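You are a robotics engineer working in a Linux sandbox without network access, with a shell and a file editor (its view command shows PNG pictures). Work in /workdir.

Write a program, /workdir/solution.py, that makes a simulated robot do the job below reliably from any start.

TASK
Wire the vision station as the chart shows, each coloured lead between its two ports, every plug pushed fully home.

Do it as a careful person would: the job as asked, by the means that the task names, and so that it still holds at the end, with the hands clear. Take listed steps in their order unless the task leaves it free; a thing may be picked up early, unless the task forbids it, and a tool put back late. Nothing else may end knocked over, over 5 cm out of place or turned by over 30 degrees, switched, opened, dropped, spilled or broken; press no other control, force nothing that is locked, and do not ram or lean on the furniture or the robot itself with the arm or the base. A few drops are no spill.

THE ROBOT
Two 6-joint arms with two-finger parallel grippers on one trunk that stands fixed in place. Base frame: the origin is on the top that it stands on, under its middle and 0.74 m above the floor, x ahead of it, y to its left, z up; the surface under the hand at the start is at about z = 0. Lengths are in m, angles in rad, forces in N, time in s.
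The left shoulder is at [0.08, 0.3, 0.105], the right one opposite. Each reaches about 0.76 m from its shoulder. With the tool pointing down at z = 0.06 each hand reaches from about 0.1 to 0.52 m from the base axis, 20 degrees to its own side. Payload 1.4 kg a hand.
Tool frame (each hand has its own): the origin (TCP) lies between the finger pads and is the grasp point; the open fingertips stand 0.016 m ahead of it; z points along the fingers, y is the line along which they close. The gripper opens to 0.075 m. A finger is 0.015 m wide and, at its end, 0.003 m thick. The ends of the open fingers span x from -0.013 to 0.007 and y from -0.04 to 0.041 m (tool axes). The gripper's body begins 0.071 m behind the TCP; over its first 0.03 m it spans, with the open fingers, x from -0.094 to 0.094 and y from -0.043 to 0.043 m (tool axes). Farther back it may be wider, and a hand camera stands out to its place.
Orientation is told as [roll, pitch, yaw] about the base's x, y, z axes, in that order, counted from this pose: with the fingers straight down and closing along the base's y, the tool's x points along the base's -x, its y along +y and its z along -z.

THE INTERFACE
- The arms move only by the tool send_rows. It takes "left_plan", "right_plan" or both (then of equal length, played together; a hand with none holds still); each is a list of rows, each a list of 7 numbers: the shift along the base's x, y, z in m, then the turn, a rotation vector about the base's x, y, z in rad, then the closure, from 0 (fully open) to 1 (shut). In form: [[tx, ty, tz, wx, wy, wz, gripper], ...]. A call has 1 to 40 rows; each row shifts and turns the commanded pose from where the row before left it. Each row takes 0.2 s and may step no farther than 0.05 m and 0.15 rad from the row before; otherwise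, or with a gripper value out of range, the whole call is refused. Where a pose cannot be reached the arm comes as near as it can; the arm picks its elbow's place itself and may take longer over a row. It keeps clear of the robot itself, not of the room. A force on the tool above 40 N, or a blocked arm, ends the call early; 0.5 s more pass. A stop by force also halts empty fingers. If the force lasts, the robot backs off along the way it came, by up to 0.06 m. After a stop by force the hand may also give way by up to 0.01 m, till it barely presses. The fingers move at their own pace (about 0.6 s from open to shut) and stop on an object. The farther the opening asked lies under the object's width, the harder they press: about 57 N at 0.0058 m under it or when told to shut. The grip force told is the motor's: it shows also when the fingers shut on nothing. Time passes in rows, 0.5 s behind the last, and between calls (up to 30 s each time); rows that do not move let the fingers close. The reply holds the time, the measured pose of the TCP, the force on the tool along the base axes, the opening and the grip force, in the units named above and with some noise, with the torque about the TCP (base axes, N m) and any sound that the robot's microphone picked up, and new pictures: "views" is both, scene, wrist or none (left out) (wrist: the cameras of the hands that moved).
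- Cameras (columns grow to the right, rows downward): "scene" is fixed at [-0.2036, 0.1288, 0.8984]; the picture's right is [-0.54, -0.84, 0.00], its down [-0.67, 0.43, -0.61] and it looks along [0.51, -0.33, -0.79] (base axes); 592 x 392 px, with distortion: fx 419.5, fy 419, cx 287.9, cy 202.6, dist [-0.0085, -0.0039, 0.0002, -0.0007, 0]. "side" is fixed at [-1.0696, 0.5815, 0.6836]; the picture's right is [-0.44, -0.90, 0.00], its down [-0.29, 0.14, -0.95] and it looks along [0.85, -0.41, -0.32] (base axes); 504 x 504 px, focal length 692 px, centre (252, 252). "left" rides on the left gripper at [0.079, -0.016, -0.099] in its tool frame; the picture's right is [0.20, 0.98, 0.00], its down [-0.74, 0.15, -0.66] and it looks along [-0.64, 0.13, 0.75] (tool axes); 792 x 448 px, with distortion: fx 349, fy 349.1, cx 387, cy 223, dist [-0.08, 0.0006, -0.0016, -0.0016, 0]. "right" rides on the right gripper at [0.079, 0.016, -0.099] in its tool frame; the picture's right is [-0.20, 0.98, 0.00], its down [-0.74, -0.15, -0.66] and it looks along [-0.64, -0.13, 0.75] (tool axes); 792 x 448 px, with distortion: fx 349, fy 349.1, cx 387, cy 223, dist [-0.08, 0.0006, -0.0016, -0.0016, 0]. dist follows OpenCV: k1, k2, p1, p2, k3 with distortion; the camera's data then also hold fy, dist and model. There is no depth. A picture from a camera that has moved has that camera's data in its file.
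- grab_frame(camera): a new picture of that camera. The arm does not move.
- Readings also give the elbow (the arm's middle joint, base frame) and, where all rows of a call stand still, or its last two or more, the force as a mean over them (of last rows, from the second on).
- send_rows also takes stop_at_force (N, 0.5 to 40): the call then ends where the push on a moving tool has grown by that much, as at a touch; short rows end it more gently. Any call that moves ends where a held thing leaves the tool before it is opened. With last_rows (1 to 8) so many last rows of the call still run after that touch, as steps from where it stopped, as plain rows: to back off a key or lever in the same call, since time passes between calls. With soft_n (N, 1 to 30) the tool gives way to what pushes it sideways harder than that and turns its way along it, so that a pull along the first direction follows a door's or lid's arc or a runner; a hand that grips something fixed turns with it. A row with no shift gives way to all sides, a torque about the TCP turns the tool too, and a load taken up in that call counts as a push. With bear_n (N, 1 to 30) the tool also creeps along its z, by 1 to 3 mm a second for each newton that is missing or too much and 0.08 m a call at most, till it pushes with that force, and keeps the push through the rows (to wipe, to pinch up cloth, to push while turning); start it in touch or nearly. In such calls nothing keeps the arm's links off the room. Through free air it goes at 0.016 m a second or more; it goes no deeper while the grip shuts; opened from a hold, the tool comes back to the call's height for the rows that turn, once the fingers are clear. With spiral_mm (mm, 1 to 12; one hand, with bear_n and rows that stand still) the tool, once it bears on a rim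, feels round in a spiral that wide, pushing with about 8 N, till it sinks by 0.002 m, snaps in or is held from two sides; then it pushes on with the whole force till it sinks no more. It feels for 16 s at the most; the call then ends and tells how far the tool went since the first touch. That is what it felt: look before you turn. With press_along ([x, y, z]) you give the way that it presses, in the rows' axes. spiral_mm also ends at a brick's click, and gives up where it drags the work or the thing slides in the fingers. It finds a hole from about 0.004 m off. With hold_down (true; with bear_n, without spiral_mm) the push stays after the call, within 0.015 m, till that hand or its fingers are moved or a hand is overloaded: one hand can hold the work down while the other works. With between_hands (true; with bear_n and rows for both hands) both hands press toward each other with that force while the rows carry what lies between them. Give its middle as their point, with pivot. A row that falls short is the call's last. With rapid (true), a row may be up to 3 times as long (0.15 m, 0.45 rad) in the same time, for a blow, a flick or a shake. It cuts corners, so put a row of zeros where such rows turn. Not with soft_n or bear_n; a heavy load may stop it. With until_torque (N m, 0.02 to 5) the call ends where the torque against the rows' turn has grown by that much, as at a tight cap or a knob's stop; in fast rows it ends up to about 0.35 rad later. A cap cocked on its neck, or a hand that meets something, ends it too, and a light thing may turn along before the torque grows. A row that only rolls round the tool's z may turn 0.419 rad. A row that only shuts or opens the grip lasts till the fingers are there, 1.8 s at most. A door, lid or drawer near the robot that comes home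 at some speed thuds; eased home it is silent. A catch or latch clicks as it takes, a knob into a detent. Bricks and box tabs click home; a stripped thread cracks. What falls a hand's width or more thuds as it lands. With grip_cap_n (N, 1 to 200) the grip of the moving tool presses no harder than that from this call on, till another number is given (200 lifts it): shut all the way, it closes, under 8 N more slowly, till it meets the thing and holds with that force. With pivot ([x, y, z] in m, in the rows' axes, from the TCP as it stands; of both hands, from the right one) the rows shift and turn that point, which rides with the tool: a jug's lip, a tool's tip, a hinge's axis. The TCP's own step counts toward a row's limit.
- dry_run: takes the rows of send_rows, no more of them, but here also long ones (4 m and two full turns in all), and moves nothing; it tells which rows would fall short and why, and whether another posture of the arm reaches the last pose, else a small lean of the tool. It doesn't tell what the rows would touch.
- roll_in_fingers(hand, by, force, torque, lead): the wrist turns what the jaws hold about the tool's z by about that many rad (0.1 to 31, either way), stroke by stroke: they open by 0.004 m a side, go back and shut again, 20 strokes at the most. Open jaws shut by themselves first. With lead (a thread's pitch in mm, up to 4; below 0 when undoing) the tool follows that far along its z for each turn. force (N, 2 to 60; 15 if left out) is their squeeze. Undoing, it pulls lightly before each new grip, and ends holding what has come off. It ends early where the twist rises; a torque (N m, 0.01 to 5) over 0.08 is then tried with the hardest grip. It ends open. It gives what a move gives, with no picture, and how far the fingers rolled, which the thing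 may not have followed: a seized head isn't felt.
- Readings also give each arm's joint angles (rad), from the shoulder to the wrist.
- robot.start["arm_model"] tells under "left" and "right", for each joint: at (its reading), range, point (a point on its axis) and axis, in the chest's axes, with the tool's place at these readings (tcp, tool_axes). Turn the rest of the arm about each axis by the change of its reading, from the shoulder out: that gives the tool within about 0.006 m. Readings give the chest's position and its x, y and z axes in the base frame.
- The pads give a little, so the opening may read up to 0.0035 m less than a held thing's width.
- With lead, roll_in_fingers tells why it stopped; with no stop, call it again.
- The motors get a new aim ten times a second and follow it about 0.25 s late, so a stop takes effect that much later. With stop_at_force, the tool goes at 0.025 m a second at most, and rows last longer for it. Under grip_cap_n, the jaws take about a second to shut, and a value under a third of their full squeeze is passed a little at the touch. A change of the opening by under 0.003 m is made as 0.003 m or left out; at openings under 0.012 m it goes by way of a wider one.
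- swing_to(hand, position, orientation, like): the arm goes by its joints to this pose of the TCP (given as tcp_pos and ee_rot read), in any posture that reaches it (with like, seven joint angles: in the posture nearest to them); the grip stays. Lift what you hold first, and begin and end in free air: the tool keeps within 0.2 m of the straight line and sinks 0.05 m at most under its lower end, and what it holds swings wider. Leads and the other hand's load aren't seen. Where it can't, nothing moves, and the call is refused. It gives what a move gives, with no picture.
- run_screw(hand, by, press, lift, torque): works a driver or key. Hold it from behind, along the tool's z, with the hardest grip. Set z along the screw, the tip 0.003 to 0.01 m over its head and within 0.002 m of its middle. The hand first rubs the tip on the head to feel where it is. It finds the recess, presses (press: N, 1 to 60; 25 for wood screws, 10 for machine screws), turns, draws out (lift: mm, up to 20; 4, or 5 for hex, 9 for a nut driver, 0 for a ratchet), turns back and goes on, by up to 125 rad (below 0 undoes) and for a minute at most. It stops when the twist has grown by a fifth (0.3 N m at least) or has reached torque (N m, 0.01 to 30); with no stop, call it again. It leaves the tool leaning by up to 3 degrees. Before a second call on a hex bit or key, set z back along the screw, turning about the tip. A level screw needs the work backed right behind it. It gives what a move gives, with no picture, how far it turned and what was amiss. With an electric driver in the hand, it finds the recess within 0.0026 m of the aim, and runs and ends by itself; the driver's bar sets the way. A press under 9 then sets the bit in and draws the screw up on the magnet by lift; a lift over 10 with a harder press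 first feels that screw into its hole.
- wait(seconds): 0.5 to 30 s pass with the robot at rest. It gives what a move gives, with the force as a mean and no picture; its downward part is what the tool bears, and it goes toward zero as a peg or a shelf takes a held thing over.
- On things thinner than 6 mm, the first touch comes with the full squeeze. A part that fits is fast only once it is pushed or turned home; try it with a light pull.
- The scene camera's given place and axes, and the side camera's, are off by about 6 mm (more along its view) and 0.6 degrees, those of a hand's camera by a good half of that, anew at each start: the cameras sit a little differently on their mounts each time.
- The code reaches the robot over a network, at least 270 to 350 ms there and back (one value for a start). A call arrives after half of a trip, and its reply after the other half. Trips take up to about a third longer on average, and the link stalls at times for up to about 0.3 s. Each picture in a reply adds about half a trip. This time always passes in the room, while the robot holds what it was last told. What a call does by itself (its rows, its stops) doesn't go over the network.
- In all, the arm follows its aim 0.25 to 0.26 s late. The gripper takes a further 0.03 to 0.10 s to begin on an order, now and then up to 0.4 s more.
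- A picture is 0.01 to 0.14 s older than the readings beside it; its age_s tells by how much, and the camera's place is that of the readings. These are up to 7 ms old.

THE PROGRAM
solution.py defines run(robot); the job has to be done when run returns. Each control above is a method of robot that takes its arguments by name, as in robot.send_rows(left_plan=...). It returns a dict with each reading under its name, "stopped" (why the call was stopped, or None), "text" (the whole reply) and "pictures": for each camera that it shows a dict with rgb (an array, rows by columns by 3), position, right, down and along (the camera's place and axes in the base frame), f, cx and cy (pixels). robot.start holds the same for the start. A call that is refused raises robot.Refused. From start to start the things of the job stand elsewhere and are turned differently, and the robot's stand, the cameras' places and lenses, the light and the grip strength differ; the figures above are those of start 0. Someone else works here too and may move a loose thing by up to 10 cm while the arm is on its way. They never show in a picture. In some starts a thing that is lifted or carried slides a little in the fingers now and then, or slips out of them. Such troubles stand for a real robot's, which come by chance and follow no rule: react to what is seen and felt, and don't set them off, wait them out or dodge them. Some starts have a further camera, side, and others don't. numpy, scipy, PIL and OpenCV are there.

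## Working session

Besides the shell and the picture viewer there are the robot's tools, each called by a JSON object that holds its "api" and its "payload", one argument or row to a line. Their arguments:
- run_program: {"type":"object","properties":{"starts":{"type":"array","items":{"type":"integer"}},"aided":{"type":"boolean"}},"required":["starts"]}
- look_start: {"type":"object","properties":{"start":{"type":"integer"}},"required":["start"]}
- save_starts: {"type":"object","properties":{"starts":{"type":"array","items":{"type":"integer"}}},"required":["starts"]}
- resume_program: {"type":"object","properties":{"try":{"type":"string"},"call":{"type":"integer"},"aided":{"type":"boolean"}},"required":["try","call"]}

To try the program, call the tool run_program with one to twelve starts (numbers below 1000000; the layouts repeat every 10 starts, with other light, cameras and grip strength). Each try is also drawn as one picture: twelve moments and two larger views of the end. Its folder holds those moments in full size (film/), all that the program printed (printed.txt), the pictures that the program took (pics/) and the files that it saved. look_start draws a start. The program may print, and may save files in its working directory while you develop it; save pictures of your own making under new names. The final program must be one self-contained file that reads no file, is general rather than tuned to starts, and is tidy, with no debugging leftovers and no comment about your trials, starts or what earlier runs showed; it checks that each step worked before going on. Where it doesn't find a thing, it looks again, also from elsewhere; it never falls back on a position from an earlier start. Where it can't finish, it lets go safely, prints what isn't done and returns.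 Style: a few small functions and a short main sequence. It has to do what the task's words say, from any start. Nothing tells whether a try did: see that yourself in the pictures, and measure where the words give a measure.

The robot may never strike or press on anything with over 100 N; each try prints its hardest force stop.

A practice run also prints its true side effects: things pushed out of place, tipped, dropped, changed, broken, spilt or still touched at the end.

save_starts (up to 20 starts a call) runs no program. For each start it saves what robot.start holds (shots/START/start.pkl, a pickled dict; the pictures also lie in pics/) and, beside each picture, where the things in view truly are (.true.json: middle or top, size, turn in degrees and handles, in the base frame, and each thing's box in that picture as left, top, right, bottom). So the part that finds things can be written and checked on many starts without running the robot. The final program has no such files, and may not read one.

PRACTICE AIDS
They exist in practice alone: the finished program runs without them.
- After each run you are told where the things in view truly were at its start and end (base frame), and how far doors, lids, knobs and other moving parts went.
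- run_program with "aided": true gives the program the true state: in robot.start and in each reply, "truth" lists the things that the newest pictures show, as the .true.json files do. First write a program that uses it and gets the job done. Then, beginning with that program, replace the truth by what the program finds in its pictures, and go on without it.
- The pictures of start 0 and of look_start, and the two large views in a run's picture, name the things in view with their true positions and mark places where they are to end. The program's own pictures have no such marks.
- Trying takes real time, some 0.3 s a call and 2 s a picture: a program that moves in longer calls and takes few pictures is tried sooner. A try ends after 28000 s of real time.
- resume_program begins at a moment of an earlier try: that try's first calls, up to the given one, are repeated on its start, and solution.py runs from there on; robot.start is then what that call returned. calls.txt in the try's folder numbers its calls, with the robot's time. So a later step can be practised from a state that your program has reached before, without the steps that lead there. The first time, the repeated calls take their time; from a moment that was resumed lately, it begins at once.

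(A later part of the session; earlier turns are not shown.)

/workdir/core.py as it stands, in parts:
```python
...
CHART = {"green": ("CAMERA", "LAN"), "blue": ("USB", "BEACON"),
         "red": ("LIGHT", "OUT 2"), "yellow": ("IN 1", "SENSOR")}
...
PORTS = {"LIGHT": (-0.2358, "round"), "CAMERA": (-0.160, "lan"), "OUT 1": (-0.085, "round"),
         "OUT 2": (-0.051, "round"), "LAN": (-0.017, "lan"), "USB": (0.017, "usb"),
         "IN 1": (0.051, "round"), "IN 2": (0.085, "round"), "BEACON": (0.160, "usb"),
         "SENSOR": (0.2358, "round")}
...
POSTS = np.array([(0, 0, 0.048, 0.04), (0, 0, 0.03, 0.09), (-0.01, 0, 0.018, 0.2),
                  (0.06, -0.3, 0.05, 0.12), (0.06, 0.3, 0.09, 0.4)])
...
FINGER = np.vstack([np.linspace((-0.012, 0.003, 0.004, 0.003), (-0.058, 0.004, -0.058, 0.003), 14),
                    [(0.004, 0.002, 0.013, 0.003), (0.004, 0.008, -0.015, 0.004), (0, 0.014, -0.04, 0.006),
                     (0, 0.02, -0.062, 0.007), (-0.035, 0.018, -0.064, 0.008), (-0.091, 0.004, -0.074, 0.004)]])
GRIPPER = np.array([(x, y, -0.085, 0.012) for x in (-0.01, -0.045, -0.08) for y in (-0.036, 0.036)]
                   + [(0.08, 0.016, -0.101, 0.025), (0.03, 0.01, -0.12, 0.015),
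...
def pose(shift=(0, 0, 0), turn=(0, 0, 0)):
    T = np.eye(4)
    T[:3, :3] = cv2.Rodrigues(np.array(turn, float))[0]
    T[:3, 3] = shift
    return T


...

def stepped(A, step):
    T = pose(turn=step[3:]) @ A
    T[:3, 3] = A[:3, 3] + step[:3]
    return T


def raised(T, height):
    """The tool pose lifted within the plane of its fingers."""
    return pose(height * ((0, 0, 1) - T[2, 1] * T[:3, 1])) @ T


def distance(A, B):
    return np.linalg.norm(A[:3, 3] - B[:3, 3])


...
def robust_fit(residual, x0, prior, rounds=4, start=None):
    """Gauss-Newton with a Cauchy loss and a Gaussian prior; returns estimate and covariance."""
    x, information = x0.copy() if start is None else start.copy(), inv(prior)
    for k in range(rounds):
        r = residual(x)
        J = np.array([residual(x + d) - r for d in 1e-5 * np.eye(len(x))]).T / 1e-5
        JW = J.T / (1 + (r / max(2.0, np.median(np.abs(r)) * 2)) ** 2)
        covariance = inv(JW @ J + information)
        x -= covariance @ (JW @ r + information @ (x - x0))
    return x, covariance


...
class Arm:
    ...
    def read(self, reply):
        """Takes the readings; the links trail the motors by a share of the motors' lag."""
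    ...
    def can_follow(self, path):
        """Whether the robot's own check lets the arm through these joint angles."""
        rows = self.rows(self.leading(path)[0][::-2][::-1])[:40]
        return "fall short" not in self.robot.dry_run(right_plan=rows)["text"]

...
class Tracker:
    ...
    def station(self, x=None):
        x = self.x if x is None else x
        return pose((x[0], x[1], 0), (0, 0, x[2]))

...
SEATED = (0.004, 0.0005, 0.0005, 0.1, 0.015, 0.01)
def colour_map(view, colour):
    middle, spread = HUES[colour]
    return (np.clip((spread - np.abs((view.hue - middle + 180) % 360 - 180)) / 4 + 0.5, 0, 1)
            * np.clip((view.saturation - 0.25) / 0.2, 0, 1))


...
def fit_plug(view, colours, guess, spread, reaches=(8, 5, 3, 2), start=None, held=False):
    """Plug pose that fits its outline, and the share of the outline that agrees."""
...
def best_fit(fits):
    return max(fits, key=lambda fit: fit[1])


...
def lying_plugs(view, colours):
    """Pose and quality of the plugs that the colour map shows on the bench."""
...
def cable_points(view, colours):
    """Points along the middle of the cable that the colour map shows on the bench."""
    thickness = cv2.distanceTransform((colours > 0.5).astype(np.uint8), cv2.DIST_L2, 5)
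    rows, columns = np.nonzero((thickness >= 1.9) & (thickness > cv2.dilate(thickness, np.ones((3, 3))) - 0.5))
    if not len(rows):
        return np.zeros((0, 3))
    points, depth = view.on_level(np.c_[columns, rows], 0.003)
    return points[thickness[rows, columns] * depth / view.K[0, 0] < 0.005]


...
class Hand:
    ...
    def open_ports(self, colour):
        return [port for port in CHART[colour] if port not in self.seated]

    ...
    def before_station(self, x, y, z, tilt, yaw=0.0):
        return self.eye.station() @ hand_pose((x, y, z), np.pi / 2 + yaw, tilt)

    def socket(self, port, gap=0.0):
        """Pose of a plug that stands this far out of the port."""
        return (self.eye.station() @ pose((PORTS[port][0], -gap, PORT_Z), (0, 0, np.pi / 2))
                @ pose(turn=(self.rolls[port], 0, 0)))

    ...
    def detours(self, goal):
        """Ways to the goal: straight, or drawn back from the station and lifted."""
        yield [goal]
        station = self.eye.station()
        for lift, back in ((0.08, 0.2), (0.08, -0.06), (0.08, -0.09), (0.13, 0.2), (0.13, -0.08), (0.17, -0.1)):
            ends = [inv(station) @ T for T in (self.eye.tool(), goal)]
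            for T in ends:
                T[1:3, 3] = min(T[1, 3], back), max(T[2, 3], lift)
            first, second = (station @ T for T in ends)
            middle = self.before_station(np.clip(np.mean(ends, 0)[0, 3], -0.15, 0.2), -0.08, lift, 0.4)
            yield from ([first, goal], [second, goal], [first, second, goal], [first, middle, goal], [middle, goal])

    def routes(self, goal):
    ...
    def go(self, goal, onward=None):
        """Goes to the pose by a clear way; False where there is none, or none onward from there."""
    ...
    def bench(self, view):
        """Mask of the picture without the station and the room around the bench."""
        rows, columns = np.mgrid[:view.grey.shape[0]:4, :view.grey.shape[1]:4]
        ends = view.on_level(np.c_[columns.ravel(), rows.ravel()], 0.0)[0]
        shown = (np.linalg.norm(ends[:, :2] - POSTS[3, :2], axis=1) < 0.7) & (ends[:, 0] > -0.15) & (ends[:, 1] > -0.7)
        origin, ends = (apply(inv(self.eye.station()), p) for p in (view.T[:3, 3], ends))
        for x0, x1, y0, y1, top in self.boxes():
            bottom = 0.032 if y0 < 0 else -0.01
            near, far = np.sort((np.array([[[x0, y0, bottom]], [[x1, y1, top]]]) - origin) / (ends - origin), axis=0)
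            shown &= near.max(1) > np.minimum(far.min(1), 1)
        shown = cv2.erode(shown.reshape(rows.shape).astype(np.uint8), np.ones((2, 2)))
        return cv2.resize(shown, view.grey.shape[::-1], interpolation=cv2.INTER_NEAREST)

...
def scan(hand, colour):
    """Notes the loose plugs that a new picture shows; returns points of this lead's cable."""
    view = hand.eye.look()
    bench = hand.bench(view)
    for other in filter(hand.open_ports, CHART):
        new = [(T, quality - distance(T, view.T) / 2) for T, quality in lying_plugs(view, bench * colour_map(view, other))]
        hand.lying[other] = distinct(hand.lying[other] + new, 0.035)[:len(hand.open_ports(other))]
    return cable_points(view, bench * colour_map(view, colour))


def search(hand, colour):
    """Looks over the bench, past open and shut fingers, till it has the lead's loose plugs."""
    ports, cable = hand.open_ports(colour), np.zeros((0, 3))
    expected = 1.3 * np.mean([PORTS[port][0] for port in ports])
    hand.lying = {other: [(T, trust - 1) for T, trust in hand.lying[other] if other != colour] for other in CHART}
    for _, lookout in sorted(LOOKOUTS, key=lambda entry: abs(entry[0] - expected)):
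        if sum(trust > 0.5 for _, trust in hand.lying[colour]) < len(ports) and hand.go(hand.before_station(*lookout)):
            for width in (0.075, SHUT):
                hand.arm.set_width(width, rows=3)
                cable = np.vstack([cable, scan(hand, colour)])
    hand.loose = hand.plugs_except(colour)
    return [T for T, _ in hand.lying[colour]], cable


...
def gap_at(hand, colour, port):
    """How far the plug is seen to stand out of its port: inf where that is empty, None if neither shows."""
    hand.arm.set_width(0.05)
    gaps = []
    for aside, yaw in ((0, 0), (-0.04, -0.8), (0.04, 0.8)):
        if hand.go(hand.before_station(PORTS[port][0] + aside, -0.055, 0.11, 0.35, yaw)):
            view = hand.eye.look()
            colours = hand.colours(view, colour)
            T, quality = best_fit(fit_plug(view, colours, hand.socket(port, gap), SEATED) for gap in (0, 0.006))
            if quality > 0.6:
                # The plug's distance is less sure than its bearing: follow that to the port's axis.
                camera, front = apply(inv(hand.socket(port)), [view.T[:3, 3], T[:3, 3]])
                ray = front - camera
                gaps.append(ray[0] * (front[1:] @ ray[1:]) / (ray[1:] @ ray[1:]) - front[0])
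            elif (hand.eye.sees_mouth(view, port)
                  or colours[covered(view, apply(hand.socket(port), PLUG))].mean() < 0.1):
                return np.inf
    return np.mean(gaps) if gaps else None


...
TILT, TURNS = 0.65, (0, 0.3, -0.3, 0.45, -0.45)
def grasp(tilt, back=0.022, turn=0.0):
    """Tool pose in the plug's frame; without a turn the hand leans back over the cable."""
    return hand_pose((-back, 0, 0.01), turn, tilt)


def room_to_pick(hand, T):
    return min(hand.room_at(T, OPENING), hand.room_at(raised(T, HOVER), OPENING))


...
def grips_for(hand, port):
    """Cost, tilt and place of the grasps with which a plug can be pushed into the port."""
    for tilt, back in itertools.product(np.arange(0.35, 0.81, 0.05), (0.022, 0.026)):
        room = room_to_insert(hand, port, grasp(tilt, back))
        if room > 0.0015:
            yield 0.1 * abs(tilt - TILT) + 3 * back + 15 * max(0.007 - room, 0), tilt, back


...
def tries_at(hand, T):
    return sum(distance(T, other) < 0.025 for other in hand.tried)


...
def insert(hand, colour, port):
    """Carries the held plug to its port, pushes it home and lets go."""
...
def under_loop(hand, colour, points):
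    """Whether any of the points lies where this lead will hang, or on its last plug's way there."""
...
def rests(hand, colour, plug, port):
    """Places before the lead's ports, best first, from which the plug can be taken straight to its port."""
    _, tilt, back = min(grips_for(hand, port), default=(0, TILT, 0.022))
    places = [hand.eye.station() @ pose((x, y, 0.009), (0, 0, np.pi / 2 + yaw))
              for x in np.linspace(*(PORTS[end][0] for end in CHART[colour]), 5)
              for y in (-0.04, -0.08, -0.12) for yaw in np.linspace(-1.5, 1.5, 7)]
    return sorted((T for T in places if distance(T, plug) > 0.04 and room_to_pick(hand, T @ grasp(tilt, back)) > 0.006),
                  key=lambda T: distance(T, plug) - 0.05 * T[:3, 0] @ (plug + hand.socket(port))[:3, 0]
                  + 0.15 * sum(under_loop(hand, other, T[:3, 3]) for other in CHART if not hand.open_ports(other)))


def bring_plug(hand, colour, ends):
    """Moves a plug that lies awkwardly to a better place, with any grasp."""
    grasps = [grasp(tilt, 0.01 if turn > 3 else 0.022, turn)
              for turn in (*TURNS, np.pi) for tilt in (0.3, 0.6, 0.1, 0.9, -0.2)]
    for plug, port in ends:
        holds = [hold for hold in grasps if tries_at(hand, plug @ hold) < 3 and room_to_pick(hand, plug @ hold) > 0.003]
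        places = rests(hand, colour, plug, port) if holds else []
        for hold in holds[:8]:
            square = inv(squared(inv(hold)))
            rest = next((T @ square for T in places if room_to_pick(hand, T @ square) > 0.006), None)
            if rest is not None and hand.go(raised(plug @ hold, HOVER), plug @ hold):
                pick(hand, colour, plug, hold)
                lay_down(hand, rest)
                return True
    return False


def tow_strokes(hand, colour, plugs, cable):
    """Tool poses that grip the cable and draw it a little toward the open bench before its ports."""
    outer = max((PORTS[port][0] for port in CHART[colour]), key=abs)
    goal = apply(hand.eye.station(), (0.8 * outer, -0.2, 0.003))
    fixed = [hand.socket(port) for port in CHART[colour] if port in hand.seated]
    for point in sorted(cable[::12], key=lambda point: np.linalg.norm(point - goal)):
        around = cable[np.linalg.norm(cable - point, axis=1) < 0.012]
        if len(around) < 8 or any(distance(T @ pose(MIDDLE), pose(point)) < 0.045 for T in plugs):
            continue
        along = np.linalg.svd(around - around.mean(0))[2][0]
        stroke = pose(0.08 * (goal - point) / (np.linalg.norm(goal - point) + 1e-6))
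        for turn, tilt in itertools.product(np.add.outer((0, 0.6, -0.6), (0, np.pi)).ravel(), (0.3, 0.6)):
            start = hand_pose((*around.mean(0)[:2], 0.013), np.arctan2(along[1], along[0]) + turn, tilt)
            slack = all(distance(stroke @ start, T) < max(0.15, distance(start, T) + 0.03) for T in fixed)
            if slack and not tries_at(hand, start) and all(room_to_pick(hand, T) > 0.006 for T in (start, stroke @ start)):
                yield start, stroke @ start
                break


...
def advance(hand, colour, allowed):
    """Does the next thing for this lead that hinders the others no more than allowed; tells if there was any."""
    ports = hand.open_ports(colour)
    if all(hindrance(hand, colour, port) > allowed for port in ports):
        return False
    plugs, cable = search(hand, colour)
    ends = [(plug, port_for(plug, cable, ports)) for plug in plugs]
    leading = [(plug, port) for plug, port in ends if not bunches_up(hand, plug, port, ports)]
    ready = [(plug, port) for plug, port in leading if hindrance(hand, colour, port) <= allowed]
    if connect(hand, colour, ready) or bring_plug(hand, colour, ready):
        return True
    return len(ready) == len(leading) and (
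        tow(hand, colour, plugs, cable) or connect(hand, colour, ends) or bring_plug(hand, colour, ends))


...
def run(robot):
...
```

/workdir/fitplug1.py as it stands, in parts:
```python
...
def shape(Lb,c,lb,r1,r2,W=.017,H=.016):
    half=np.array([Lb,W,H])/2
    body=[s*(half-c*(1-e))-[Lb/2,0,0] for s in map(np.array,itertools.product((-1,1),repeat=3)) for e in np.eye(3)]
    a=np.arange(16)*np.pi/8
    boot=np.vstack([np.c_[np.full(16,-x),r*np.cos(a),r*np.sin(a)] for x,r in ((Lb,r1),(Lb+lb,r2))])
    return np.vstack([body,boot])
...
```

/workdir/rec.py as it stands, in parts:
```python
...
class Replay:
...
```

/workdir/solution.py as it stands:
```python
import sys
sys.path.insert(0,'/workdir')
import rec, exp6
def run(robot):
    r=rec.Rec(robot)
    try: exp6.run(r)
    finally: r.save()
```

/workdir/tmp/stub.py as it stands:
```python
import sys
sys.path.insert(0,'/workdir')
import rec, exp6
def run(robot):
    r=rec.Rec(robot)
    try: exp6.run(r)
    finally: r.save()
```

```bash
cd /workdir && python3 - <<'E'
s=open('core.py').read()
def rep(a,b):
    global s
    assert s.count(a)==1,(s.count(a),a)
    s=s.replace(a,b)
rep('''                    [(0.004, 0.002, 0.013, 0.003), (0.004, 0.008, -0.015, 0.004), (0, 0.014, -0.04, 0.006),
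                     (0, 0.02, -0.062, 0.007), (-0.035, 0.018, -0.064, 0.008), (-0.091, 0.004, -0.074, 0.004)]])''',
'''                    [(0.004, 0.002, 0.013, 0.003), (0.004, 0.008, -0.015, 0.004),
                     (0, 0.014, -0.04, 0.006), (0, 0.02, -0.062, 0.007),
                     (-0.035, 0.018, -0.064, 0.008), (-0.091, 0.004, -0.074, 0.004)]])''')
rep('''    rows, columns = np.nonzero((thickness >= 1.9) & (thickness > cv2.dilate(thickness, np.ones((3, 3))) - 0.5))
''','''    ridge = thickness > cv2.dilate(thickness, np.ones((3, 3))) - 0.5
    rows, columns = np.nonzero(ridge & (thickness >= 1.9))
''')
rep('''        for lift, back in ((0.08, 0.2), (0.08, -0.06), (0.08, -0.09), (0.13, 0.2), (0.13, -0.08), (0.17, -0.1)):
''','''        for lift, back in ((0.08, 0.2), (0.08, -0.06), (0.08, -0.09),
                           (0.13, 0.2), (0.13, -0.08), (0.17, -0.1)):
''')
rep('''            yield from ([first, goal], [second, goal], [first, second, goal], [first, middle, goal], [middle, goal])
''','''            for way in ([first], [second], [first, second], [first, middle], [middle]):
                yield way + [goal]
''')
rep('''        shown = (np.linalg.norm(ends[:, :2] - POSTS[3, :2], axis=1) < 0.7) & (ends[:, 0] > -0.15) & (ends[:, 1] > -0.7)
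''','''        in_reach = np.linalg.norm(ends[:, :2] - POSTS[3, :2], axis=1) < 0.7
        shown = in_reach & (ends[:, 0] > -0.15) & (ends[:, 1] > -0.7)
''')
rep('''            bottom = 0.032 if y0 < 0 else -0.01
            near, far = np.sort((np.array([[[x0, y0, bottom]], [[x1, y1, top]]]) - origin) / (ends - origin), axis=0)
''','''            corners = np.array([[[x0, y0, 0.032 if y0 < 0 else -0.01]], [[x1, y1, top]]])
            near, far = np.sort((corners - origin) / (ends - origin), axis=0)
''')
rep('''        new = [(T, quality - distance(T, view.T) / 2) for T, quality in lying_plugs(view, bench * colour_map(view, other))]
''','''        new = [(T, quality - distance(T, view.T) / 2)
               for T, quality in lying_plugs(view, bench * colour_map(view, other))]
''')
rep('''    hand.lying = {other: [(T, trust - 1) for T, trust in hand.lying[other] if other != colour] for other in CHART}
''','''    hand.lying = {other: [(T, trust - 1) for T, trust in plugs if other != colour]
                  for other, plugs in hand.lying.items()}
''')
rep('''        if sum(trust > 0.5 for _, trust in hand.lying[colour]) < len(ports) and hand.go(hand.before_station(*lookout)):
''','''        found = sum(trust > 0.5 for _, trust in hand.lying[colour])
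        if found < len(ports) and hand.go(hand.before_station(*lookout)):
''')
rep('''            T, quality = best_fit(fit_plug(view, colours, hand.socket(port, gap), SEATED) for gap in (0, 0.006))
''','''            T, quality = best_fit(fit_plug(view, colours, hand.socket(port, gap), SEATED)
                                  for gap in (0, 0.006))
''')
rep('''    _, tilt, back = min(grips_for(hand, port), default=(0, TILT, 0.022))
    places = [hand.eye.station() @ pose((x, y, 0.009), (0, 0, np.pi / 2 + yaw))
              for x in np.linspace(*(PORTS[end][0] for end in CHART[colour]), 5)
              for y in (-0.04, -0.08, -0.12) for yaw in np.linspace(-1.5, 1.5, 7)]
    return sorted((T for T in places if distance(T, plug) > 0.04 and room_to_pick(hand, T @ grasp(tilt, back)) > 0.006),
                  key=lambda T: distance(T, plug) - 0.05 * T[:3, 0] @ (plug + hand.socket(port))[:3, 0]
                  + 0.15 * sum(under_loop(hand, other, T[:3, 3]) for other in CHART if not hand.open_ports(other)))
''','''    def cost(T):
        loops = sum(under_loop(hand, other, T[:3, 3]) for other in CHART if not hand.open_ports(other))
        return distance(T, plug) - 0.05 * T[:3, 0] @ (plug + hand.socket(port))[:3, 0] + 0.15 * loops

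    _, tilt, back = min(grips_for(hand, port), default=(0, TILT, 0.022))
    places = [hand.eye.station() @ pose((x, y, 0.009), (0, 0, np.pi / 2 + yaw))
              for x in np.linspace(*(PORTS[end][0] for end in CHART[colour]), 5)
              for y in (-0.04, -0.08, -0.12) for yaw in np.linspace(-1.5, 1.5, 7)]
    return sorted((T for T in places
                   if distance(T, plug) > 0.04 and room_to_pick(hand, T @ grasp(tilt, back)) > 0.006), key=cost)
'''.replace('''    return sorted((T for T in places
                   if distance(T, plug) > 0.04 and room_to_pick(hand, T @ grasp(tilt, back)) > 0.006), key=cost)
''','''    return [T for T in sorted(places, key=cost)
            if distance(T, plug) > 0.04 and room_to_pick(hand, T @ grasp(tilt, back)) > 0.006]
'''))
rep('''        holds = [hold for hold in grasps if tries_at(hand, plug @ hold) < 3 and room_to_pick(hand, plug @ hold) > 0.003]
''','''        holds = [hold for hold in grasps
                 if tries_at(hand, plug @ hold) < 3 and room_to_pick(hand, plug @ hold) > 0.003]
''')
rep('''            slack = all(distance(stroke @ start, T) < max(0.15, distance(start, T) + 0.03) for T in fixed)
            if slack and not tries_at(hand, start) and all(room_to_pick(hand, T) > 0.006 for T in (start, stroke @ start)):
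                yield start, stroke @ start
''','''            end = stroke @ start
            slack = all(distance(end, T) < max(0.15, distance(start, T) + 0.03) for T in fixed)
            if (slack and not tries_at(hand, start)
                    and all(room_to_pick(hand, T) > 0.006 for T in (start, end))):
                yield start, end
''')
rep('''    """Does the next thing for this lead that hinders the others no more than allowed; tells if there was any."""''',
'''    """Takes this lead's next step if that hinders the others no more than allowed; tells if it did."""''')
open('core.py','w').write(s)
E
awk 'length>110{print FNR": "$0}' core.py
python3 - <<'E'
import ast,re,collections
s=open('/workdir/core.py').read()
t=ast.parse(s)
names=set()
for n in ast.walk(t):
    if isinstance(n,(ast.FunctionDef,ast.ClassDef)): names.add(n.name)
for n in t.body:
    if isinstance(n,ast.Assign):
        for x in ast.walk(n.targets[0]):
            if isinstance(x,ast.Name): names.add(x.id)
for n in sorted(names):
    if len(re.findall(r'\b'+n+r'\b',s))<2: print('unused',n)
# unused locals / args
for f in ast.walk(t):
    if isinstance(f,ast.FunctionDef):
        st=set(a.arg for a in f.args.args); ld=set()
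        for x in ast.walk(f):
            if isinstance(x,ast.Name): (ld if isinstance(x.ctx,ast.Load) else st).add(x.id)
        u=st-ld-{'_','self'}
        if u: print(f.name,u)
# attributes stored but never loaded
st=set();ld=set()
for x in ast.walk(t):
    if isinstance(x,ast.Attribute): (ld if isinstance(x.ctx,ast.Load) else st).add(x.attr)
print(st-ld)
E
cat tmp/ov.py | head -40; sed -n 1,80p rec.py
```

```text
unused run
unused stepped
robust_fit {'k'}
set()
"""replay a run with its own core, draw overlays at calls"""
import sys,importlib.util; sys.path.insert(0,'/workdir')
d=sys.argv[1]; calls=list(map(int,sys.argv[2:]))
spec=importlib.util.spec_from_file_location('core',d+'/core_used.py'); core=importlib.util.module_from_spec(spec); sys.modules['core']=core; spec.loader.exec_module(core)
from core import *
import rec,pickle
R=rec.Replay(d); OBS=[]
om=core.Tracker.match
def match(s,view):
    om(s,view)
    if s.marks:
        spots,pix=s.find_marks(view,0.003)
        OBS.append(dict(call=len(R.log),x=s.x.copy(),q=s.q.copy(),T=view.T.copy(),spots=spots,pix=pix,fits=[]))
core.Tracker.match=match
of=core.fit_plug
def fit(view,colours,guess,spread,*a,**k):
    r=of(view,colours,guess,spread,*a,**k)
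    if spread is not LYING and OBS: OBS[-1]['fits'].append((r,spread is HELD))
    return r
core.fit_plug=fit
try: core.run(R)
except rec.End as e: print('end',e)
pickle.dump(OBS,open(d+'/obs.pkl','wb')); print(len(OBS))
"""dev: record / replay robot calls"""
import pickle, numpy as np, cv2, os, sys
np.set_printoptions(precision=4,suppress=True,linewidth=200)
class Rec:
    def __init__(s,robot): s._r=robot; s.start=robot.start; s.Refused=robot.Refused; s.log=[]
    def __getattr__(s,n):
        def f(**kw):
            r=getattr(s._r,n)(**kw); s.log.append((n,kw,r)); return r
        return f
    def save(s):
        def slim(r):
            r=dict(r); r['pictures']={c:{**p,'rgb':cv2.imencode('.png',p['rgb'])[1]} for c,p in (r.get('pictures') or {}).items()}; return r
        pickle.dump(dict(start=slim(s.start),log=[(n,k,slim(r)) for n,k,r in s.log]),open('rec.pkl','wb'))
class End(BaseException): pass
def fat(r):
    r=dict(r); r['pictures']={c:{**p,'rgb':cv2.imdecode(p['rgb'],1)} for c,p in r['pictures'].items()}; return r
class Replay:
    Refused=RuntimeError
    def __init__(s,d):
        L=pickle.load(open(d+'/rec.pkl','rb')); s.start=fat(L['start']); s.all=L['log']; s.log=[]
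    def __getattr__(s,n):
        def f(**kw):
            k=len(s.log)
            if k>=len(s.all) or s.all[k][0]!=n: raise End((k,n))
            s.log.append((n,kw,None)); return fat(s.all[k][2])
        return f
def freeze(hand):
    robot=hand.arm.robot; hand.arm.robot=None; b=pickle.dumps(hand); hand.arm.robot=robot; return b
def thaw(b,robot):
    hand=pickle.loads(b); hand.arm.robot=robot; return hand
```

```bash
cd /workdir && grep -l "stepped" *.py tmp/*.py | grep -v core_ | tr '\n' ' '; python3 - <<'E'
s=open('core.py').read()
a=s.index('def stepped'); b=s.index('def raised')
s=s[:a]+s[b:]
s=s.replace('''    for k in range(rounds):
        r = residual(x)''','''    for _ in range(rounds):
        r = residual(x)''')
open('core.py','w').write(s)
E
cat > tmp/same.py <<'E'
"""replay a run with the current core and tell where its calls first differ"""
import sys; sys.path.insert(0,'/workdir')
import core,rec,numpy as np,io,contextlib
for d in sys.argv[1:]:
    R=rec.Replay(d); end=None
    try:
        with contextlib.redirect_stdout(io.StringIO()): core.run(R)
    except rec.End as e: end=e
    first=None
    for k,((n,kw,_),(n2,kw2,_)) in enumerate(zip(R.log,R.all)):
        if 'right_plan' in kw and (np.shape(kw['right_plan'])!=np.shape(kw2['right_plan']) or np.abs(np.subtract(kw['right_plan'],kw2['right_plan'])).max()>1e-5): first=k;break
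    print(d,len(R.log),len(R.all),'first diff',first,end,flush=True)
E
(timeout 560 python3 tmp/same.py runs/036_start46 runs/036_start52 runs/036_start29 > tmp/s1.txt 2>&1 &) ; timeout 560 python3 tmp/same.py runs/036_start44 runs/036_start58 runs/036_start53; cat tmp/s1.txt
```

```text
core.py tmp/a15.py tmp/a2.py tmp/a3.py tmp/a7.py tmp/blk.py runs/036_start44 458 458 first diff None None
runs/036_start58 519 519 first diff None None
runs/036_start53 607 607 first diff None None
runs/036_start46 461 461 first diff None None
runs/036_start52 569 829 first diff 556 (569, 'send_rows')
```

```bash
cd /workdir && cat tmp/s1.txt; cp core.py tmp/core_037.py; cp tmp/stub.py solution.py; grep -n stepped an.py exp6.py
```

```text
runs/036_start46 461 461 first diff None None
runs/036_start52 569 829 first diff 556 (569, 'send_rows')
```

{"api": "run_program", "payload": {
  "starts": [24,52,60,61,62,63,64,65,66,67,68,69],
  "aided": true
}}

```text
start 24: the program ran to its end; ended at 634 s after 483 calls; force stops 0; side effects: none; picture: runs/037_start24/film.png
truly, at the start (base frame, m): green lead middle [0.16, -0.081, 0.005]; green plug middle [0.265, -0.115, 0.008], turned -61.0 degrees; green plug middle [0.189, 0.026, 0.008], turned -62.0 degrees; red lead middle [0.016, 0.11, 0.004]; red plug middle [0.124, 0.125, 0.008], turned -35.0 degrees; red plug middle [-0.007, 0.217, 0.008], turned -35.0 degrees; yellow lead middle [0.43, -0.411, 0.004]; yellow plug middle [0.445, -0.303, 0.008], turned -55.0 degrees; yellow plug middle [0.538, -0.433, 0.008], turned -55.0 degrees; blue lead middle [0.224, -0.148, 0.004]; blue plug middle [0.248, -0.042, 0.008], turned -60.0 degrees; blue plug middle [0.329, -0.18, 0.008], turned -60.0 degrees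; wiring chart middle [0.514, 0.083, 0.191], turned -39.0 degrees; leaflet middle [0.75, 0.354, 0.133], turned 135.0 degrees
truly, at the end (base frame, m): green lead middle [0.224, -0.068, 0.033]; green plug middle [0.316, -0.057, 0.042], turned -44.0 degrees; green plug middle [0.215, 0.045, 0.042], turned -45.0 degrees; red lead middle [0.177, -0.017, 0.035]; red plug middle [0.29, -0.034, 0.041], turned -45.0 degrees; red plug middle [0.16, 0.096, 0.041], turned -44.0 degrees; yellow lead middle [0.378, -0.219, 0.034]; yellow plug middle [0.363, -0.106, 0.042], turned -44.0 degrees; yellow plug middle [0.493, -0.236, 0.042], turned -45.0 degrees; blue lead middle [0.328, -0.165, 0.031]; blue plug middle [0.338, -0.081, 0.042], turned -47.0 degrees; blue plug middle [0.439, -0.183, 0.042], turned -45.0 degrees; wiring chart middle [0.514, 0.083, 0.191], turned -39.0 degrees; leaflet middle [0.75, 0.354, 0.133], turned 135.0 degrees
['All four leads are plugged in.'] troubles 0 cpu 34

start 52: the program ran to its end; ended at 733 s after 566 calls; force stops 0; side effects: none; picture: runs/037_start52/film.png
truly, at the start (base frame, m): green lead middle [0.224, -0.207, 0.004]; green plug middle [0.333, -0.186, 0.008], turned -33.0 degrees; green plug middle [0.198, -0.1, 0.008], turned -33.0 degrees; red lead middle [0.164, 0.115, 0.004]; red plug middle [0.269, 0.146, 0.008], turned -27.0 degrees; red plug middle [0.126, 0.218, 0.008], turned -27.0 degrees; yellow lead middle [0.505, -0.475, 0.004]; yellow plug middle [0.55, -0.375, 0.008], turned -72.0 degrees; yellow plug middle [0.601, -0.527, 0.008], turned -72.0 degrees; blue lead middle [0.423, -0.334, 0.004]; blue plug middle [0.389, -0.231, 0.008], turned -29.0 degrees; blue plug middle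 [0.529, -0.308, 0.008], turned -29.0 degrees; wiring chart middle [0.555, 0.022, 0.191], turned -53.0 degrees; leaflet middle [0.821, 0.284, 0.133], turned 135.0 degrees
truly, at the end (base frame, m): green lead middle [0.281, -0.132, 0.031]; green plug middle [0.387, -0.127, 0.042], turned -44.0 degrees; green plug middle [0.285, -0.026, 0.042], turned -45.0 degrees; red lead middle [0.247, -0.087, 0.035]; red plug middle [0.361, -0.104, 0.042], turned -45.0 degrees; red plug middle [0.231, 0.026, 0.042], turned -45.0 degrees; yellow lead middle [0.449, -0.291, 0.034]; yellow plug middle [0.433, -0.177, 0.042], turned -44.0 degrees; yellow plug middle [0.563, -0.307, 0.041], turned -45.0 degrees; blue lead middle [0.406, -0.257, 0.031]; blue plug middle [0.409, -0.152, 0.042], turned -46.0 degrees; blue plug middle [0.51, -0.254, 0.042], turned -44.0 degrees; wiring chart middle [0.555, 0.022, 0.191], turned -53.0 degrees; leaflet middle [0.821, 0.284, 0.133], turned 135.0 degrees
['All four leads are plugged in.'] troubles 0 cpu 38

start 60: the program ran to its end; ended at 584 s after 466 calls; force stops 0; side effects: none; picture: runs/037_start60/film.png
truly, at the start (base frame, m): green lead middle [0.198, -0.113, 0.004]; green plug middle [0.287, -0.18, 0.008], turned -81.0 degrees; green plug middle [0.26, -0.022, 0.008], turned -81.0 degrees; red lead middle [0.113, 0.071, 0.004]; red plug middle [0.205, 0.012, 0.008], turned -75.0 degrees; red plug middle [0.165, 0.167, 0.008], turned -75.0 degrees; yellow lead middle [0.563, -0.522, 0.004]; yellow plug middle [0.517, -0.423, 0.008], turned -22.0 degrees; yellow plug middle [0.665, -0.483, 0.008], turned -22.0 degrees; blue lead middle [0.425, -0.33, 0.004]; blue plug middle [0.379, -0.231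, 0.008], turned -22.0 degrees; blue plug middle [0.527, -0.292, 0.008], turned -22.0 degrees; wiring chart middle [0.617, -0.042, 0.191], turned -55.0 degrees; leaflet middle [0.821, 0.284, 0.133], turned 135.0 degrees
truly, at the end (base frame, m): green lead middle [0.28, -0.132, 0.031]; green plug middle [0.386, -0.127, 0.042], turned -45.0 degrees; green plug middle [0.285, -0.026, 0.042], turned -45.0 degrees; red lead middle [0.247, -0.087, 0.035]; red plug middle [0.361, -0.104, 0.042], turned -45.0 degrees; red plug middle [0.231, 0.026, 0.042], turned -45.0 degrees; yellow lead middle [0.449, -0.29, 0.035]; yellow plug middle [0.433, -0.176, 0.042], turned -45.0 degrees; yellow plug middle [0.563, -0.306, 0.042], turned -45.0 degrees; blue lead middle [0.405, -0.257, 0.031]; blue plug middle [0.409, -0.152, 0.042], turned -46.0 degrees; blue plug middle [0.51, -0.254, 0.042], turned -45.0 degrees; wiring chart middle [0.617, -0.042, 0.191], turned -55.0 degrees; leaflet middle [0.821, 0.284, 0.133], turned 135.0 degrees
['All four leads are plugged in.'] troubles 0 cpu 32

start 61: the program ran to its end; ended at 833 s after 610 calls; force stops 0; side effects: none; picture: runs/037_start61/film.png
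truly, at the start (base frame, m): green lead middle [0.226, -0.182, 0.004]; green plug middle [0.343, -0.169, 0.008], turned -34.0 degrees; green plug middle [0.21, -0.08, 0.008], turned -34.0 degrees; red lead middle [0.138, 0.053, 0.004]; red plug middle [0.24, 0.107, 0.008], turned -13.0 degrees; red plug middle [0.084, 0.142, 0.008], turned -13.0 degrees; yellow lead middle [0.678, -0.394, 0.004]; yellow plug middle [0.785, -0.369, 0.008], turned -30.0 degrees; blue lead middle [0.344, -0.324, 0.004]; blue plug middle [0.29, -0.229, 0.008], turned -17.0 degrees; blue plug middle [0.443, -0.276, 0.008], turned -17.0 degrees; wiring chart middle [0.529, 0.027, 0.191], turned -49.0 degrees; leaflet middle [0.821, 0.284, 0.133], turned 135.0 degrees
truly, at the end (base frame, m): green lead middle [0.273, -0.123, 0.032]; green plug middle [0.387, -0.127, 0.042], turned -45.0 degrees; green plug middle [0.285, -0.026, 0.042], turned -46.0 degrees; red lead middle [0.242, -0.084, 0.037]; red plug middle [0.361, -0.104, 0.042], turned -45.0 degrees; red plug middle [0.231, 0.026, 0.042], turned -45.0 degrees; yellow lead middle [0.448, -0.289, 0.037]; yellow plug middle [0.433, -0.176, 0.042], turned -45.0 degrees; yellow plug middle [0.563, -0.306, 0.042], turned -45.0 degrees; blue lead middle [0.405, -0.257, 0.032]; blue plug middle [0.409, -0.153, 0.042], turned -45.0 degrees; blue plug middle [0.51, -0.254, 0.042], turned -45.0 degrees; wiring chart middle [0.529, 0.027, 0.191], turned -49.0 degrees; leaflet middle [0.821, 0.284, 0.133], turned 135.0 degrees
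['All four leads are plugged in.'] troubles 1 cpu 44

start 62: the program ran to its end; ended at 784 s after 587 calls; force stops 0; side effects: none; picture: runs/037_start62/film.png
truly, at the start (base frame, m): green lead middle [0.224, -0.207, 0.004]; green plug middle [0.333, -0.186, 0.008], turned -33.0 degrees; green plug middle [0.198, -0.1, 0.008], turned -33.0 degrees; red lead middle [0.164, 0.115, 0.004]; red plug middle [0.269, 0.146, 0.008], turned -27.0 degrees; red plug middle [0.126, 0.218, 0.008], turned -27.0 degrees; yellow lead middle [0.505, -0.475, 0.004]; yellow plug middle [0.55, -0.375, 0.008], turned -72.0 degrees; yellow plug middle [0.601, -0.527, 0.008], turned -72.0 degrees; blue lead middle [0.423, -0.334, 0.004]; blue plug middle [0.389, -0.231, 0.008], turned -29.0 degrees; blue plug middle [0.529, -0.308, 0.008], turned -29.0 degrees; wiring chart middle [0.555, 0.022, 0.191], turned -53.0 degrees; leaflet middle [0.821, 0.284, 0.133], turned 135.0 degrees
truly, at the end (base frame, m): green lead middle [0.281, -0.132, 0.032]; green plug middle [0.386, -0.127, 0.042], turned -44.0 degrees; green plug middle [0.285, -0.026, 0.042], turned -45.0 degrees; red lead middle [0.248, -0.087, 0.036]; red plug middle [0.361, -0.104, 0.042], turned -45.0 degrees; red plug middle [0.231, 0.026, 0.042], turned -45.0 degrees; yellow lead middle [0.449, -0.291, 0.036]; yellow plug middle [0.433, -0.177, 0.042], turned -44.0 degrees; yellow plug middle [0.563, -0.306, 0.043], turned -45.0 degrees; blue lead middle [0.405, -0.257, 0.032]; blue plug middle [0.409, -0.152, 0.042], turned -45.0 degrees; blue plug middle [0.51, -0.254, 0.042], turned -44.0 degrees; wiring chart middle [0.555, 0.022, 0.191], turned -53.0 degrees; leaflet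 middle [0.821, 0.284, 0.133], turned 135.0 degrees
['All four leads are plugged in.'] troubles 1 cpu 39

start 63: the program ran to its end; ended at 639 s after 495 calls; force stops 0; side effects: none; picture: runs/037_start63/film.png
truly, at the start (base frame, m): green lead middle [0.212, -0.193, 0.004]; green plug middle [0.316, -0.156, 0.008], turned -24.0 degrees; green plug middle [0.17, -0.09, 0.008], turned -24.0 degrees; red lead middle [0.121, -0.018, 0.004]; red plug middle [0.23, -0.004, 0.008], turned -36.0 degrees; red plug middle [0.1, 0.09, 0.008], turned -36.0 degrees; yellow lead middle [0.53, -0.427, 0.004]; yellow plug middle [0.553, -0.32, 0.008], turned -59.0 degrees; yellow plug middle [0.635, -0.457, 0.008], turned -59.0 degrees; blue lead middle [0.344, -0.285, 0.004]; blue plug middle [0.391, -0.187, 0.008], turned -73.0 degrees; blue plug middle [0.438, -0.34, 0.008], turned -73.0 degrees; wiring chart middle [0.598, -0.039, 0.191], turned -46.0 degrees; leaflet middle [0.821, 0.284, 0.133], turned 135.0 degrees
truly, at the end (base frame, m): green lead middle [0.28, -0.132, 0.031]; green plug middle [0.387, -0.127, 0.042], turned -45.0 degrees; green plug middle [0.285, -0.026, 0.042], turned -46.0 degrees; red lead middle [0.248, -0.089, 0.035]; red plug middle [0.361, -0.104, 0.042], turned -45.0 degrees; red plug middle [0.231, 0.025, 0.042], turned -43.0 degrees; yellow lead middle [0.449, -0.29, 0.035]; yellow plug middle [0.433, -0.176, 0.042], turned -45.0 degrees; yellow plug middle [0.563, -0.306, 0.042], turned -45.0 degrees; blue lead middle [0.405, -0.256, 0.031]; blue plug middle [0.409, -0.152, 0.042], turned -46.0 degrees; blue plug middle [0.51, -0.253, 0.042], turned -45.0 degrees; wiring chart middle [0.598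, -0.039, 0.191], turned -46.0 degrees; leaflet middle [0.821, 0.284, 0.133], turned 135.0 degrees
['All four leads are plugged in.'] troubles 0 cpu 34

start 64: the program ran to its end; ended at 602 s after 490 calls; force stops 0; side effects: none; picture: runs/037_start64/film.png
truly, at the start (base frame, m): green lead middle [0.16, -0.081, 0.005]; green plug middle [0.265, -0.115, 0.008], turned -61.0 degrees; green plug middle [0.189, 0.026, 0.008], turned -62.0 degrees; red lead middle [0.016, 0.11, 0.004]; red plug middle [0.124, 0.125, 0.008], turned -35.0 degrees; red plug middle [-0.007, 0.217, 0.008], turned -35.0 degrees; yellow lead middle [0.43, -0.411, 0.004]; yellow plug middle [0.445, -0.303, 0.008], turned -55.0 degrees; yellow plug middle [0.538, -0.433, 0.008], turned -55.0 degrees; blue lead middle [0.224, -0.148, 0.004]; blue plug middle [0.248, -0.042, 0.008], turned -60.0 degrees; blue plug middle [0.329, -0.18, 0.008], turned -60.0 degrees; wiring chart middle [0.514, 0.083, 0.191], turned -39.0 degrees; leaflet middle [0.75, 0.354, 0.133], turned 135.0 degrees
truly, at the end (base frame, m): green lead middle [0.225, -0.068, 0.034]; green plug middle [0.316, -0.057, 0.042], turned -44.0 degrees; green plug middle [0.215, 0.045, 0.042], turned -44.0 degrees; red lead middle [0.177, -0.017, 0.036]; red plug middle [0.29, -0.033, 0.042], turned -45.0 degrees; red plug middle [0.16, 0.096, 0.042], turned -45.0 degrees; yellow lead middle [0.379, -0.22, 0.034]; yellow plug middle [0.363, -0.106, 0.042], turned -43.0 degrees; yellow plug middle [0.493, -0.236, 0.042], turned -45.0 degrees; blue lead middle [0.328, -0.166, 0.031]; blue plug middle [0.338, -0.082, 0.042], turned -46.0 degrees; blue plug middle [0.439, -0.183, 0.042],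 turned -46.0 degrees; wiring chart middle [0.514, 0.083, 0.191], turned -39.0 degrees; leaflet middle [0.75, 0.354, 0.133], turned 135.0 degrees
['All four leads are plugged in.'] troubles 0 cpu 33

start 65: the program ran to its end; ended at 588 s after 469 calls; force stops 0; side effects: none; picture: runs/037_start65/film.png
truly, at the start (base frame, m): green lead middle [0.148, -0.064, 0.005]; green plug middle [0.259, -0.059, 0.008], turned -43.0 degrees; green plug middle [0.14, 0.044, 0.008], turned -44.0 degrees; red lead middle [0.109, 0.015, 0.004]; red plug middle [0.217, 0.0, 0.008], turned -50.0 degrees; red plug middle [0.116, 0.124, 0.008], turned -51.0 degrees; yellow lead middle [0.619, -0.356, 0.004]; yellow plug middle [0.572, -0.257, 0.008], turned -22.0 degrees; yellow plug middle [0.721, -0.316, 0.008], turned -22.0 degrees; blue lead middle [0.321, -0.268, 0.004]; blue plug middle [0.307, -0.16, 0.008], turned -40.0 degrees; blue plug middle [0.43, -0.262, 0.008], turned -40.0 degrees; wiring chart middle [0.533, 0.083, 0.191], turned -52.0 degrees
truly, at the end (base frame, m): green lead middle [0.209, -0.062, 0.034]; green plug middle [0.316, -0.056, 0.042], turned -44.0 degrees; green plug middle [0.214, 0.045, 0.042], turned -46.0 degrees; red lead middle [0.177, -0.016, 0.034]; red plug middle [0.29, -0.033, 0.042], turned -45.0 degrees; red plug middle [0.16, 0.097, 0.042], turned -45.0 degrees; yellow lead middle [0.378, -0.219, 0.035]; yellow plug middle [0.363, -0.106, 0.042], turned -45.0 degrees; yellow plug middle [0.493, -0.236, 0.042], turned -45.0 degrees; blue lead middle [0.335, -0.186, 0.031]; blue plug middle [0.338, -0.082, 0.042], turned -45.0 degrees; blue plug middle [0.439, -0.183, 0.042], turned -45.0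 degrees; wiring chart middle [0.533, 0.083, 0.191], turned -52.0 degrees
['All four leads are plugged in.'] troubles 0 cpu 32

start 66: the program ran to its end; ended at 653 s after 533 calls; force stops 0; side effects: none; picture: runs/037_start66/film.png
truly, at the start (base frame, m): green lead middle [0.129, -0.108, 0.005]; green plug middle [0.235, -0.101, 0.008], turned -36.0 degrees; green plug middle [0.115, 0.006, 0.008], turned -36.0 degrees; red lead middle [-0.012, 0.105, 0.004]; red plug middle [0.095, 0.124, 0.008], turned -33.0 degrees; red plug middle [-0.039, 0.211, 0.008], turned -33.0 degrees; yellow lead middle [0.493, -0.385, 0.004]; yellow plug middle [0.493, -0.276, 0.008], turned -47.0 degrees; yellow plug middle [0.602, -0.392, 0.008], turned -47.0 degrees; blue lead middle [0.204, -0.158, 0.004]; blue plug middle [0.193, -0.05, 0.008], turned -40.0 degrees; blue plug middle [0.314, -0.154, 0.008], turned -42.0 degrees; wiring chart middle [0.547, 0.082, 0.191], turned -46.0 degrees
truly, at the end (base frame, m): green lead middle [0.24, -0.067, 0.042]; green plug middle [0.316, -0.057, 0.042], turned -44.0 degrees; green plug middle [0.215, 0.045, 0.042], turned -44.0 degrees; red lead middle [0.181, -0.017, 0.043]; red plug middle [0.29, -0.034, 0.042], turned -44.0 degrees; red plug middle [0.16, 0.097, 0.042], turned -45.0 degrees; yellow lead middle [0.378, -0.221, 0.037]; yellow plug middle [0.363, -0.106, 0.042], turned -43.0 degrees; yellow plug middle [0.493, -0.236, 0.042], turned -45.0 degrees; blue lead middle [0.331, -0.181, 0.034]; blue plug middle [0.337, -0.081, 0.042], turned -47.0 degrees; blue plug middle [0.439, -0.183, 0.042], turned -45.0 degrees; wiring chart middle [0.547, 0.082, 0.191], turned -46.0 degrees
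['All four leads are plugged in.'] troubles 1 cpu 37

start 67: the program ran to its end; ended at 739 s after 545 calls; force stops 0; side effects: none; picture: runs/037_start67/film.png
truly, at the start (base frame, m): green lead middle [0.209, -0.2, 0.004]; green plug middle [0.321, -0.212, 0.008], turned -51.0 degrees; green plug middle [0.214, -0.091, 0.008], turned -50.0 degrees; red lead middle [0.119, 0.059, 0.004]; red plug middle [0.221, 0.018, 0.008], turned -65.0 degrees; red plug middle [0.153, 0.163, 0.008], turned -65.0 degrees; yellow lead middle [0.626, -0.468, 0.004]; yellow plug middle [0.598, -0.362, 0.008], turned -32.0 degrees; yellow plug middle [0.734, -0.447, 0.008], turned -32.0 degrees; blue lead middle [0.342, -0.254, 0.004]; blue plug middle [0.359, -0.146, 0.008], turned -56.0 degrees; blue plug middle [0.449, -0.278, 0.008], turned -56.0 degrees; wiring chart middle [0.579, -0.023, 0.191], turned -45.0 degrees; leaflet middle [0.821, 0.284, 0.133], turned 135.0 degrees
truly, at the end (base frame, m): green lead middle [0.281, -0.132, 0.031]; green plug middle [0.387, -0.127, 0.042], turned -44.0 degrees; green plug middle [0.285, -0.026, 0.042], turned -45.0 degrees; red lead middle [0.248, -0.088, 0.035]; red plug middle [0.361, -0.104, 0.042], turned -45.0 degrees; red plug middle [0.231, 0.026, 0.042], turned -45.0 degrees; yellow lead middle [0.448, -0.29, 0.035]; yellow plug middle [0.433, -0.177, 0.042], turned -44.0 degrees; yellow plug middle [0.563, -0.306, 0.042], turned -46.0 degrees; blue lead middle [0.405, -0.256, 0.031]; blue plug middle [0.409, -0.152, 0.042], turned -46.0 degrees; blue plug middle [0.51, -0.254, 0.042], turned -45.0 degrees; wiring chart middle [0.579, -0.023, 0.191], turned -45.0 degrees; leaflet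 middle [0.821, 0.284, 0.133], turned 135.0 degrees
['All four leads are plugged in.'] troubles 0 cpu 38

start 68: the program ran to its end; ended at 801 s after 623 calls; force stops 0; side effects: none; picture: runs/037_start68/film.png
truly, at the start (base frame, m): green lead middle [0.227, -0.185, 0.004]; green plug middle [0.336, -0.163, 0.008], turned -32.0 degrees; green plug middle [0.2, -0.078, 0.008], turned -32.0 degrees; red lead middle [0.177, 0.105, 0.004]; red plug middle [0.286, 0.143, 0.008], turned -22.0 degrees; red plug middle [0.137, 0.201, 0.008], turned -21.0 degrees; yellow lead middle [0.514, -0.467, 0.004]; yellow plug middle [0.566, -0.37, 0.008], turned -75.0 degrees; yellow plug middle [0.607, -0.525, 0.008], turned -75.0 degrees; blue lead middle [0.356, -0.305, 0.004]; blue plug middle [0.365, -0.196, 0.008], turned -52.0 degrees; blue plug middle [0.464, -0.322, 0.008], turned -52.0 degrees; wiring chart middle [0.654, -0.021, 0.191], turned -48.0 degrees; leaflet middle [0.821, 0.284, 0.133], turned 135.0 degrees
truly, at the end (base frame, m): green lead middle [0.28, -0.132, 0.031]; green plug middle [0.387, -0.127, 0.042], turned -45.0 degrees; green plug middle [0.285, -0.026, 0.042], turned -45.0 degrees; red lead middle [0.243, -0.085, 0.035]; red plug middle [0.361, -0.104, 0.042], turned -45.0 degrees; red plug middle [0.231, 0.026, 0.042], turned -45.0 degrees; yellow lead middle [0.449, -0.291, 0.035]; yellow plug middle [0.434, -0.177, 0.042], turned -43.0 degrees; yellow plug middle [0.563, -0.306, 0.042], turned -45.0 degrees; blue lead middle [0.405, -0.256, 0.031]; blue plug middle [0.409, -0.152, 0.042], turned -46.0 degrees; blue plug middle [0.51, -0.253, 0.042], turned -45.0 degrees; wiring chart middle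 [0.654, -0.021, 0.191], turned -48.0 degrees; leaflet middle [0.821, 0.284, 0.133], turned 135.0 degrees
['All four leads are plugged in.'] troubles 0 cpu 41

start 69: the program ran to its end; ended at 644 s after 484 calls; force stops 0; side effects: none; picture: runs/037_start69/film.png
truly, at the start (base frame, m): green lead middle [0.234, -0.172, 0.004]; green plug middle [0.343, -0.153, 0.008], turned -34.0 degrees; green plug middle [0.21, -0.064, 0.008], turned -34.0 degrees; red lead middle [0.187, -0.066, 0.004]; red plug middle [0.296, -0.055, 0.008], turned -37.0 degrees; red plug middle [0.168, 0.042, 0.008], turned -37.0 degrees; yellow lead middle [0.445, -0.524, 0.004]; yellow plug middle [0.392, -0.428, 0.008], turned -18.0 degrees; yellow plug middle [0.544, -0.478, 0.008], turned -18.0 degrees; blue lead middle [0.366, -0.315, 0.004]; blue plug middle [0.392, -0.21, 0.008], turned -61.0 degrees; blue plug middle [0.469, -0.35, 0.008], turned -61.0 degrees; wiring chart middle [0.543, 0.051, 0.191], turned -45.0 degrees; leaflet middle [0.821, 0.284, 0.133], turned 135.0 degrees
truly, at the end (base frame, m): green lead middle [0.28, -0.132, 0.034]; green plug middle [0.386, -0.127, 0.042], turned -44.0 degrees; green plug middle [0.285, -0.026, 0.042], turned -45.0 degrees; red lead middle [0.248, -0.087, 0.033]; red plug middle [0.361, -0.104, 0.042], turned -45.0 degrees; red plug middle [0.231, 0.026, 0.042], turned -45.0 degrees; yellow lead middle [0.449, -0.29, 0.036]; yellow plug middle [0.433, -0.176, 0.042], turned -45.0 degrees; yellow plug middle [0.563, -0.306, 0.042], turned -45.0 degrees; blue lead middle [0.405, -0.257, 0.031]; blue plug middle [0.409, -0.152, 0.042], turned -45.0 degrees; blue plug middle [0.51, -0.254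, 0.042], turned -45.0 degrees; wiring chart middle [0.543, 0.051, 0.191], turned -45.0 degrees; leaflet middle [0.821, 0.284, 0.133], turned 135.0 degrees
['All four leads are plugged in.'] troubles 0 cpu 35
```

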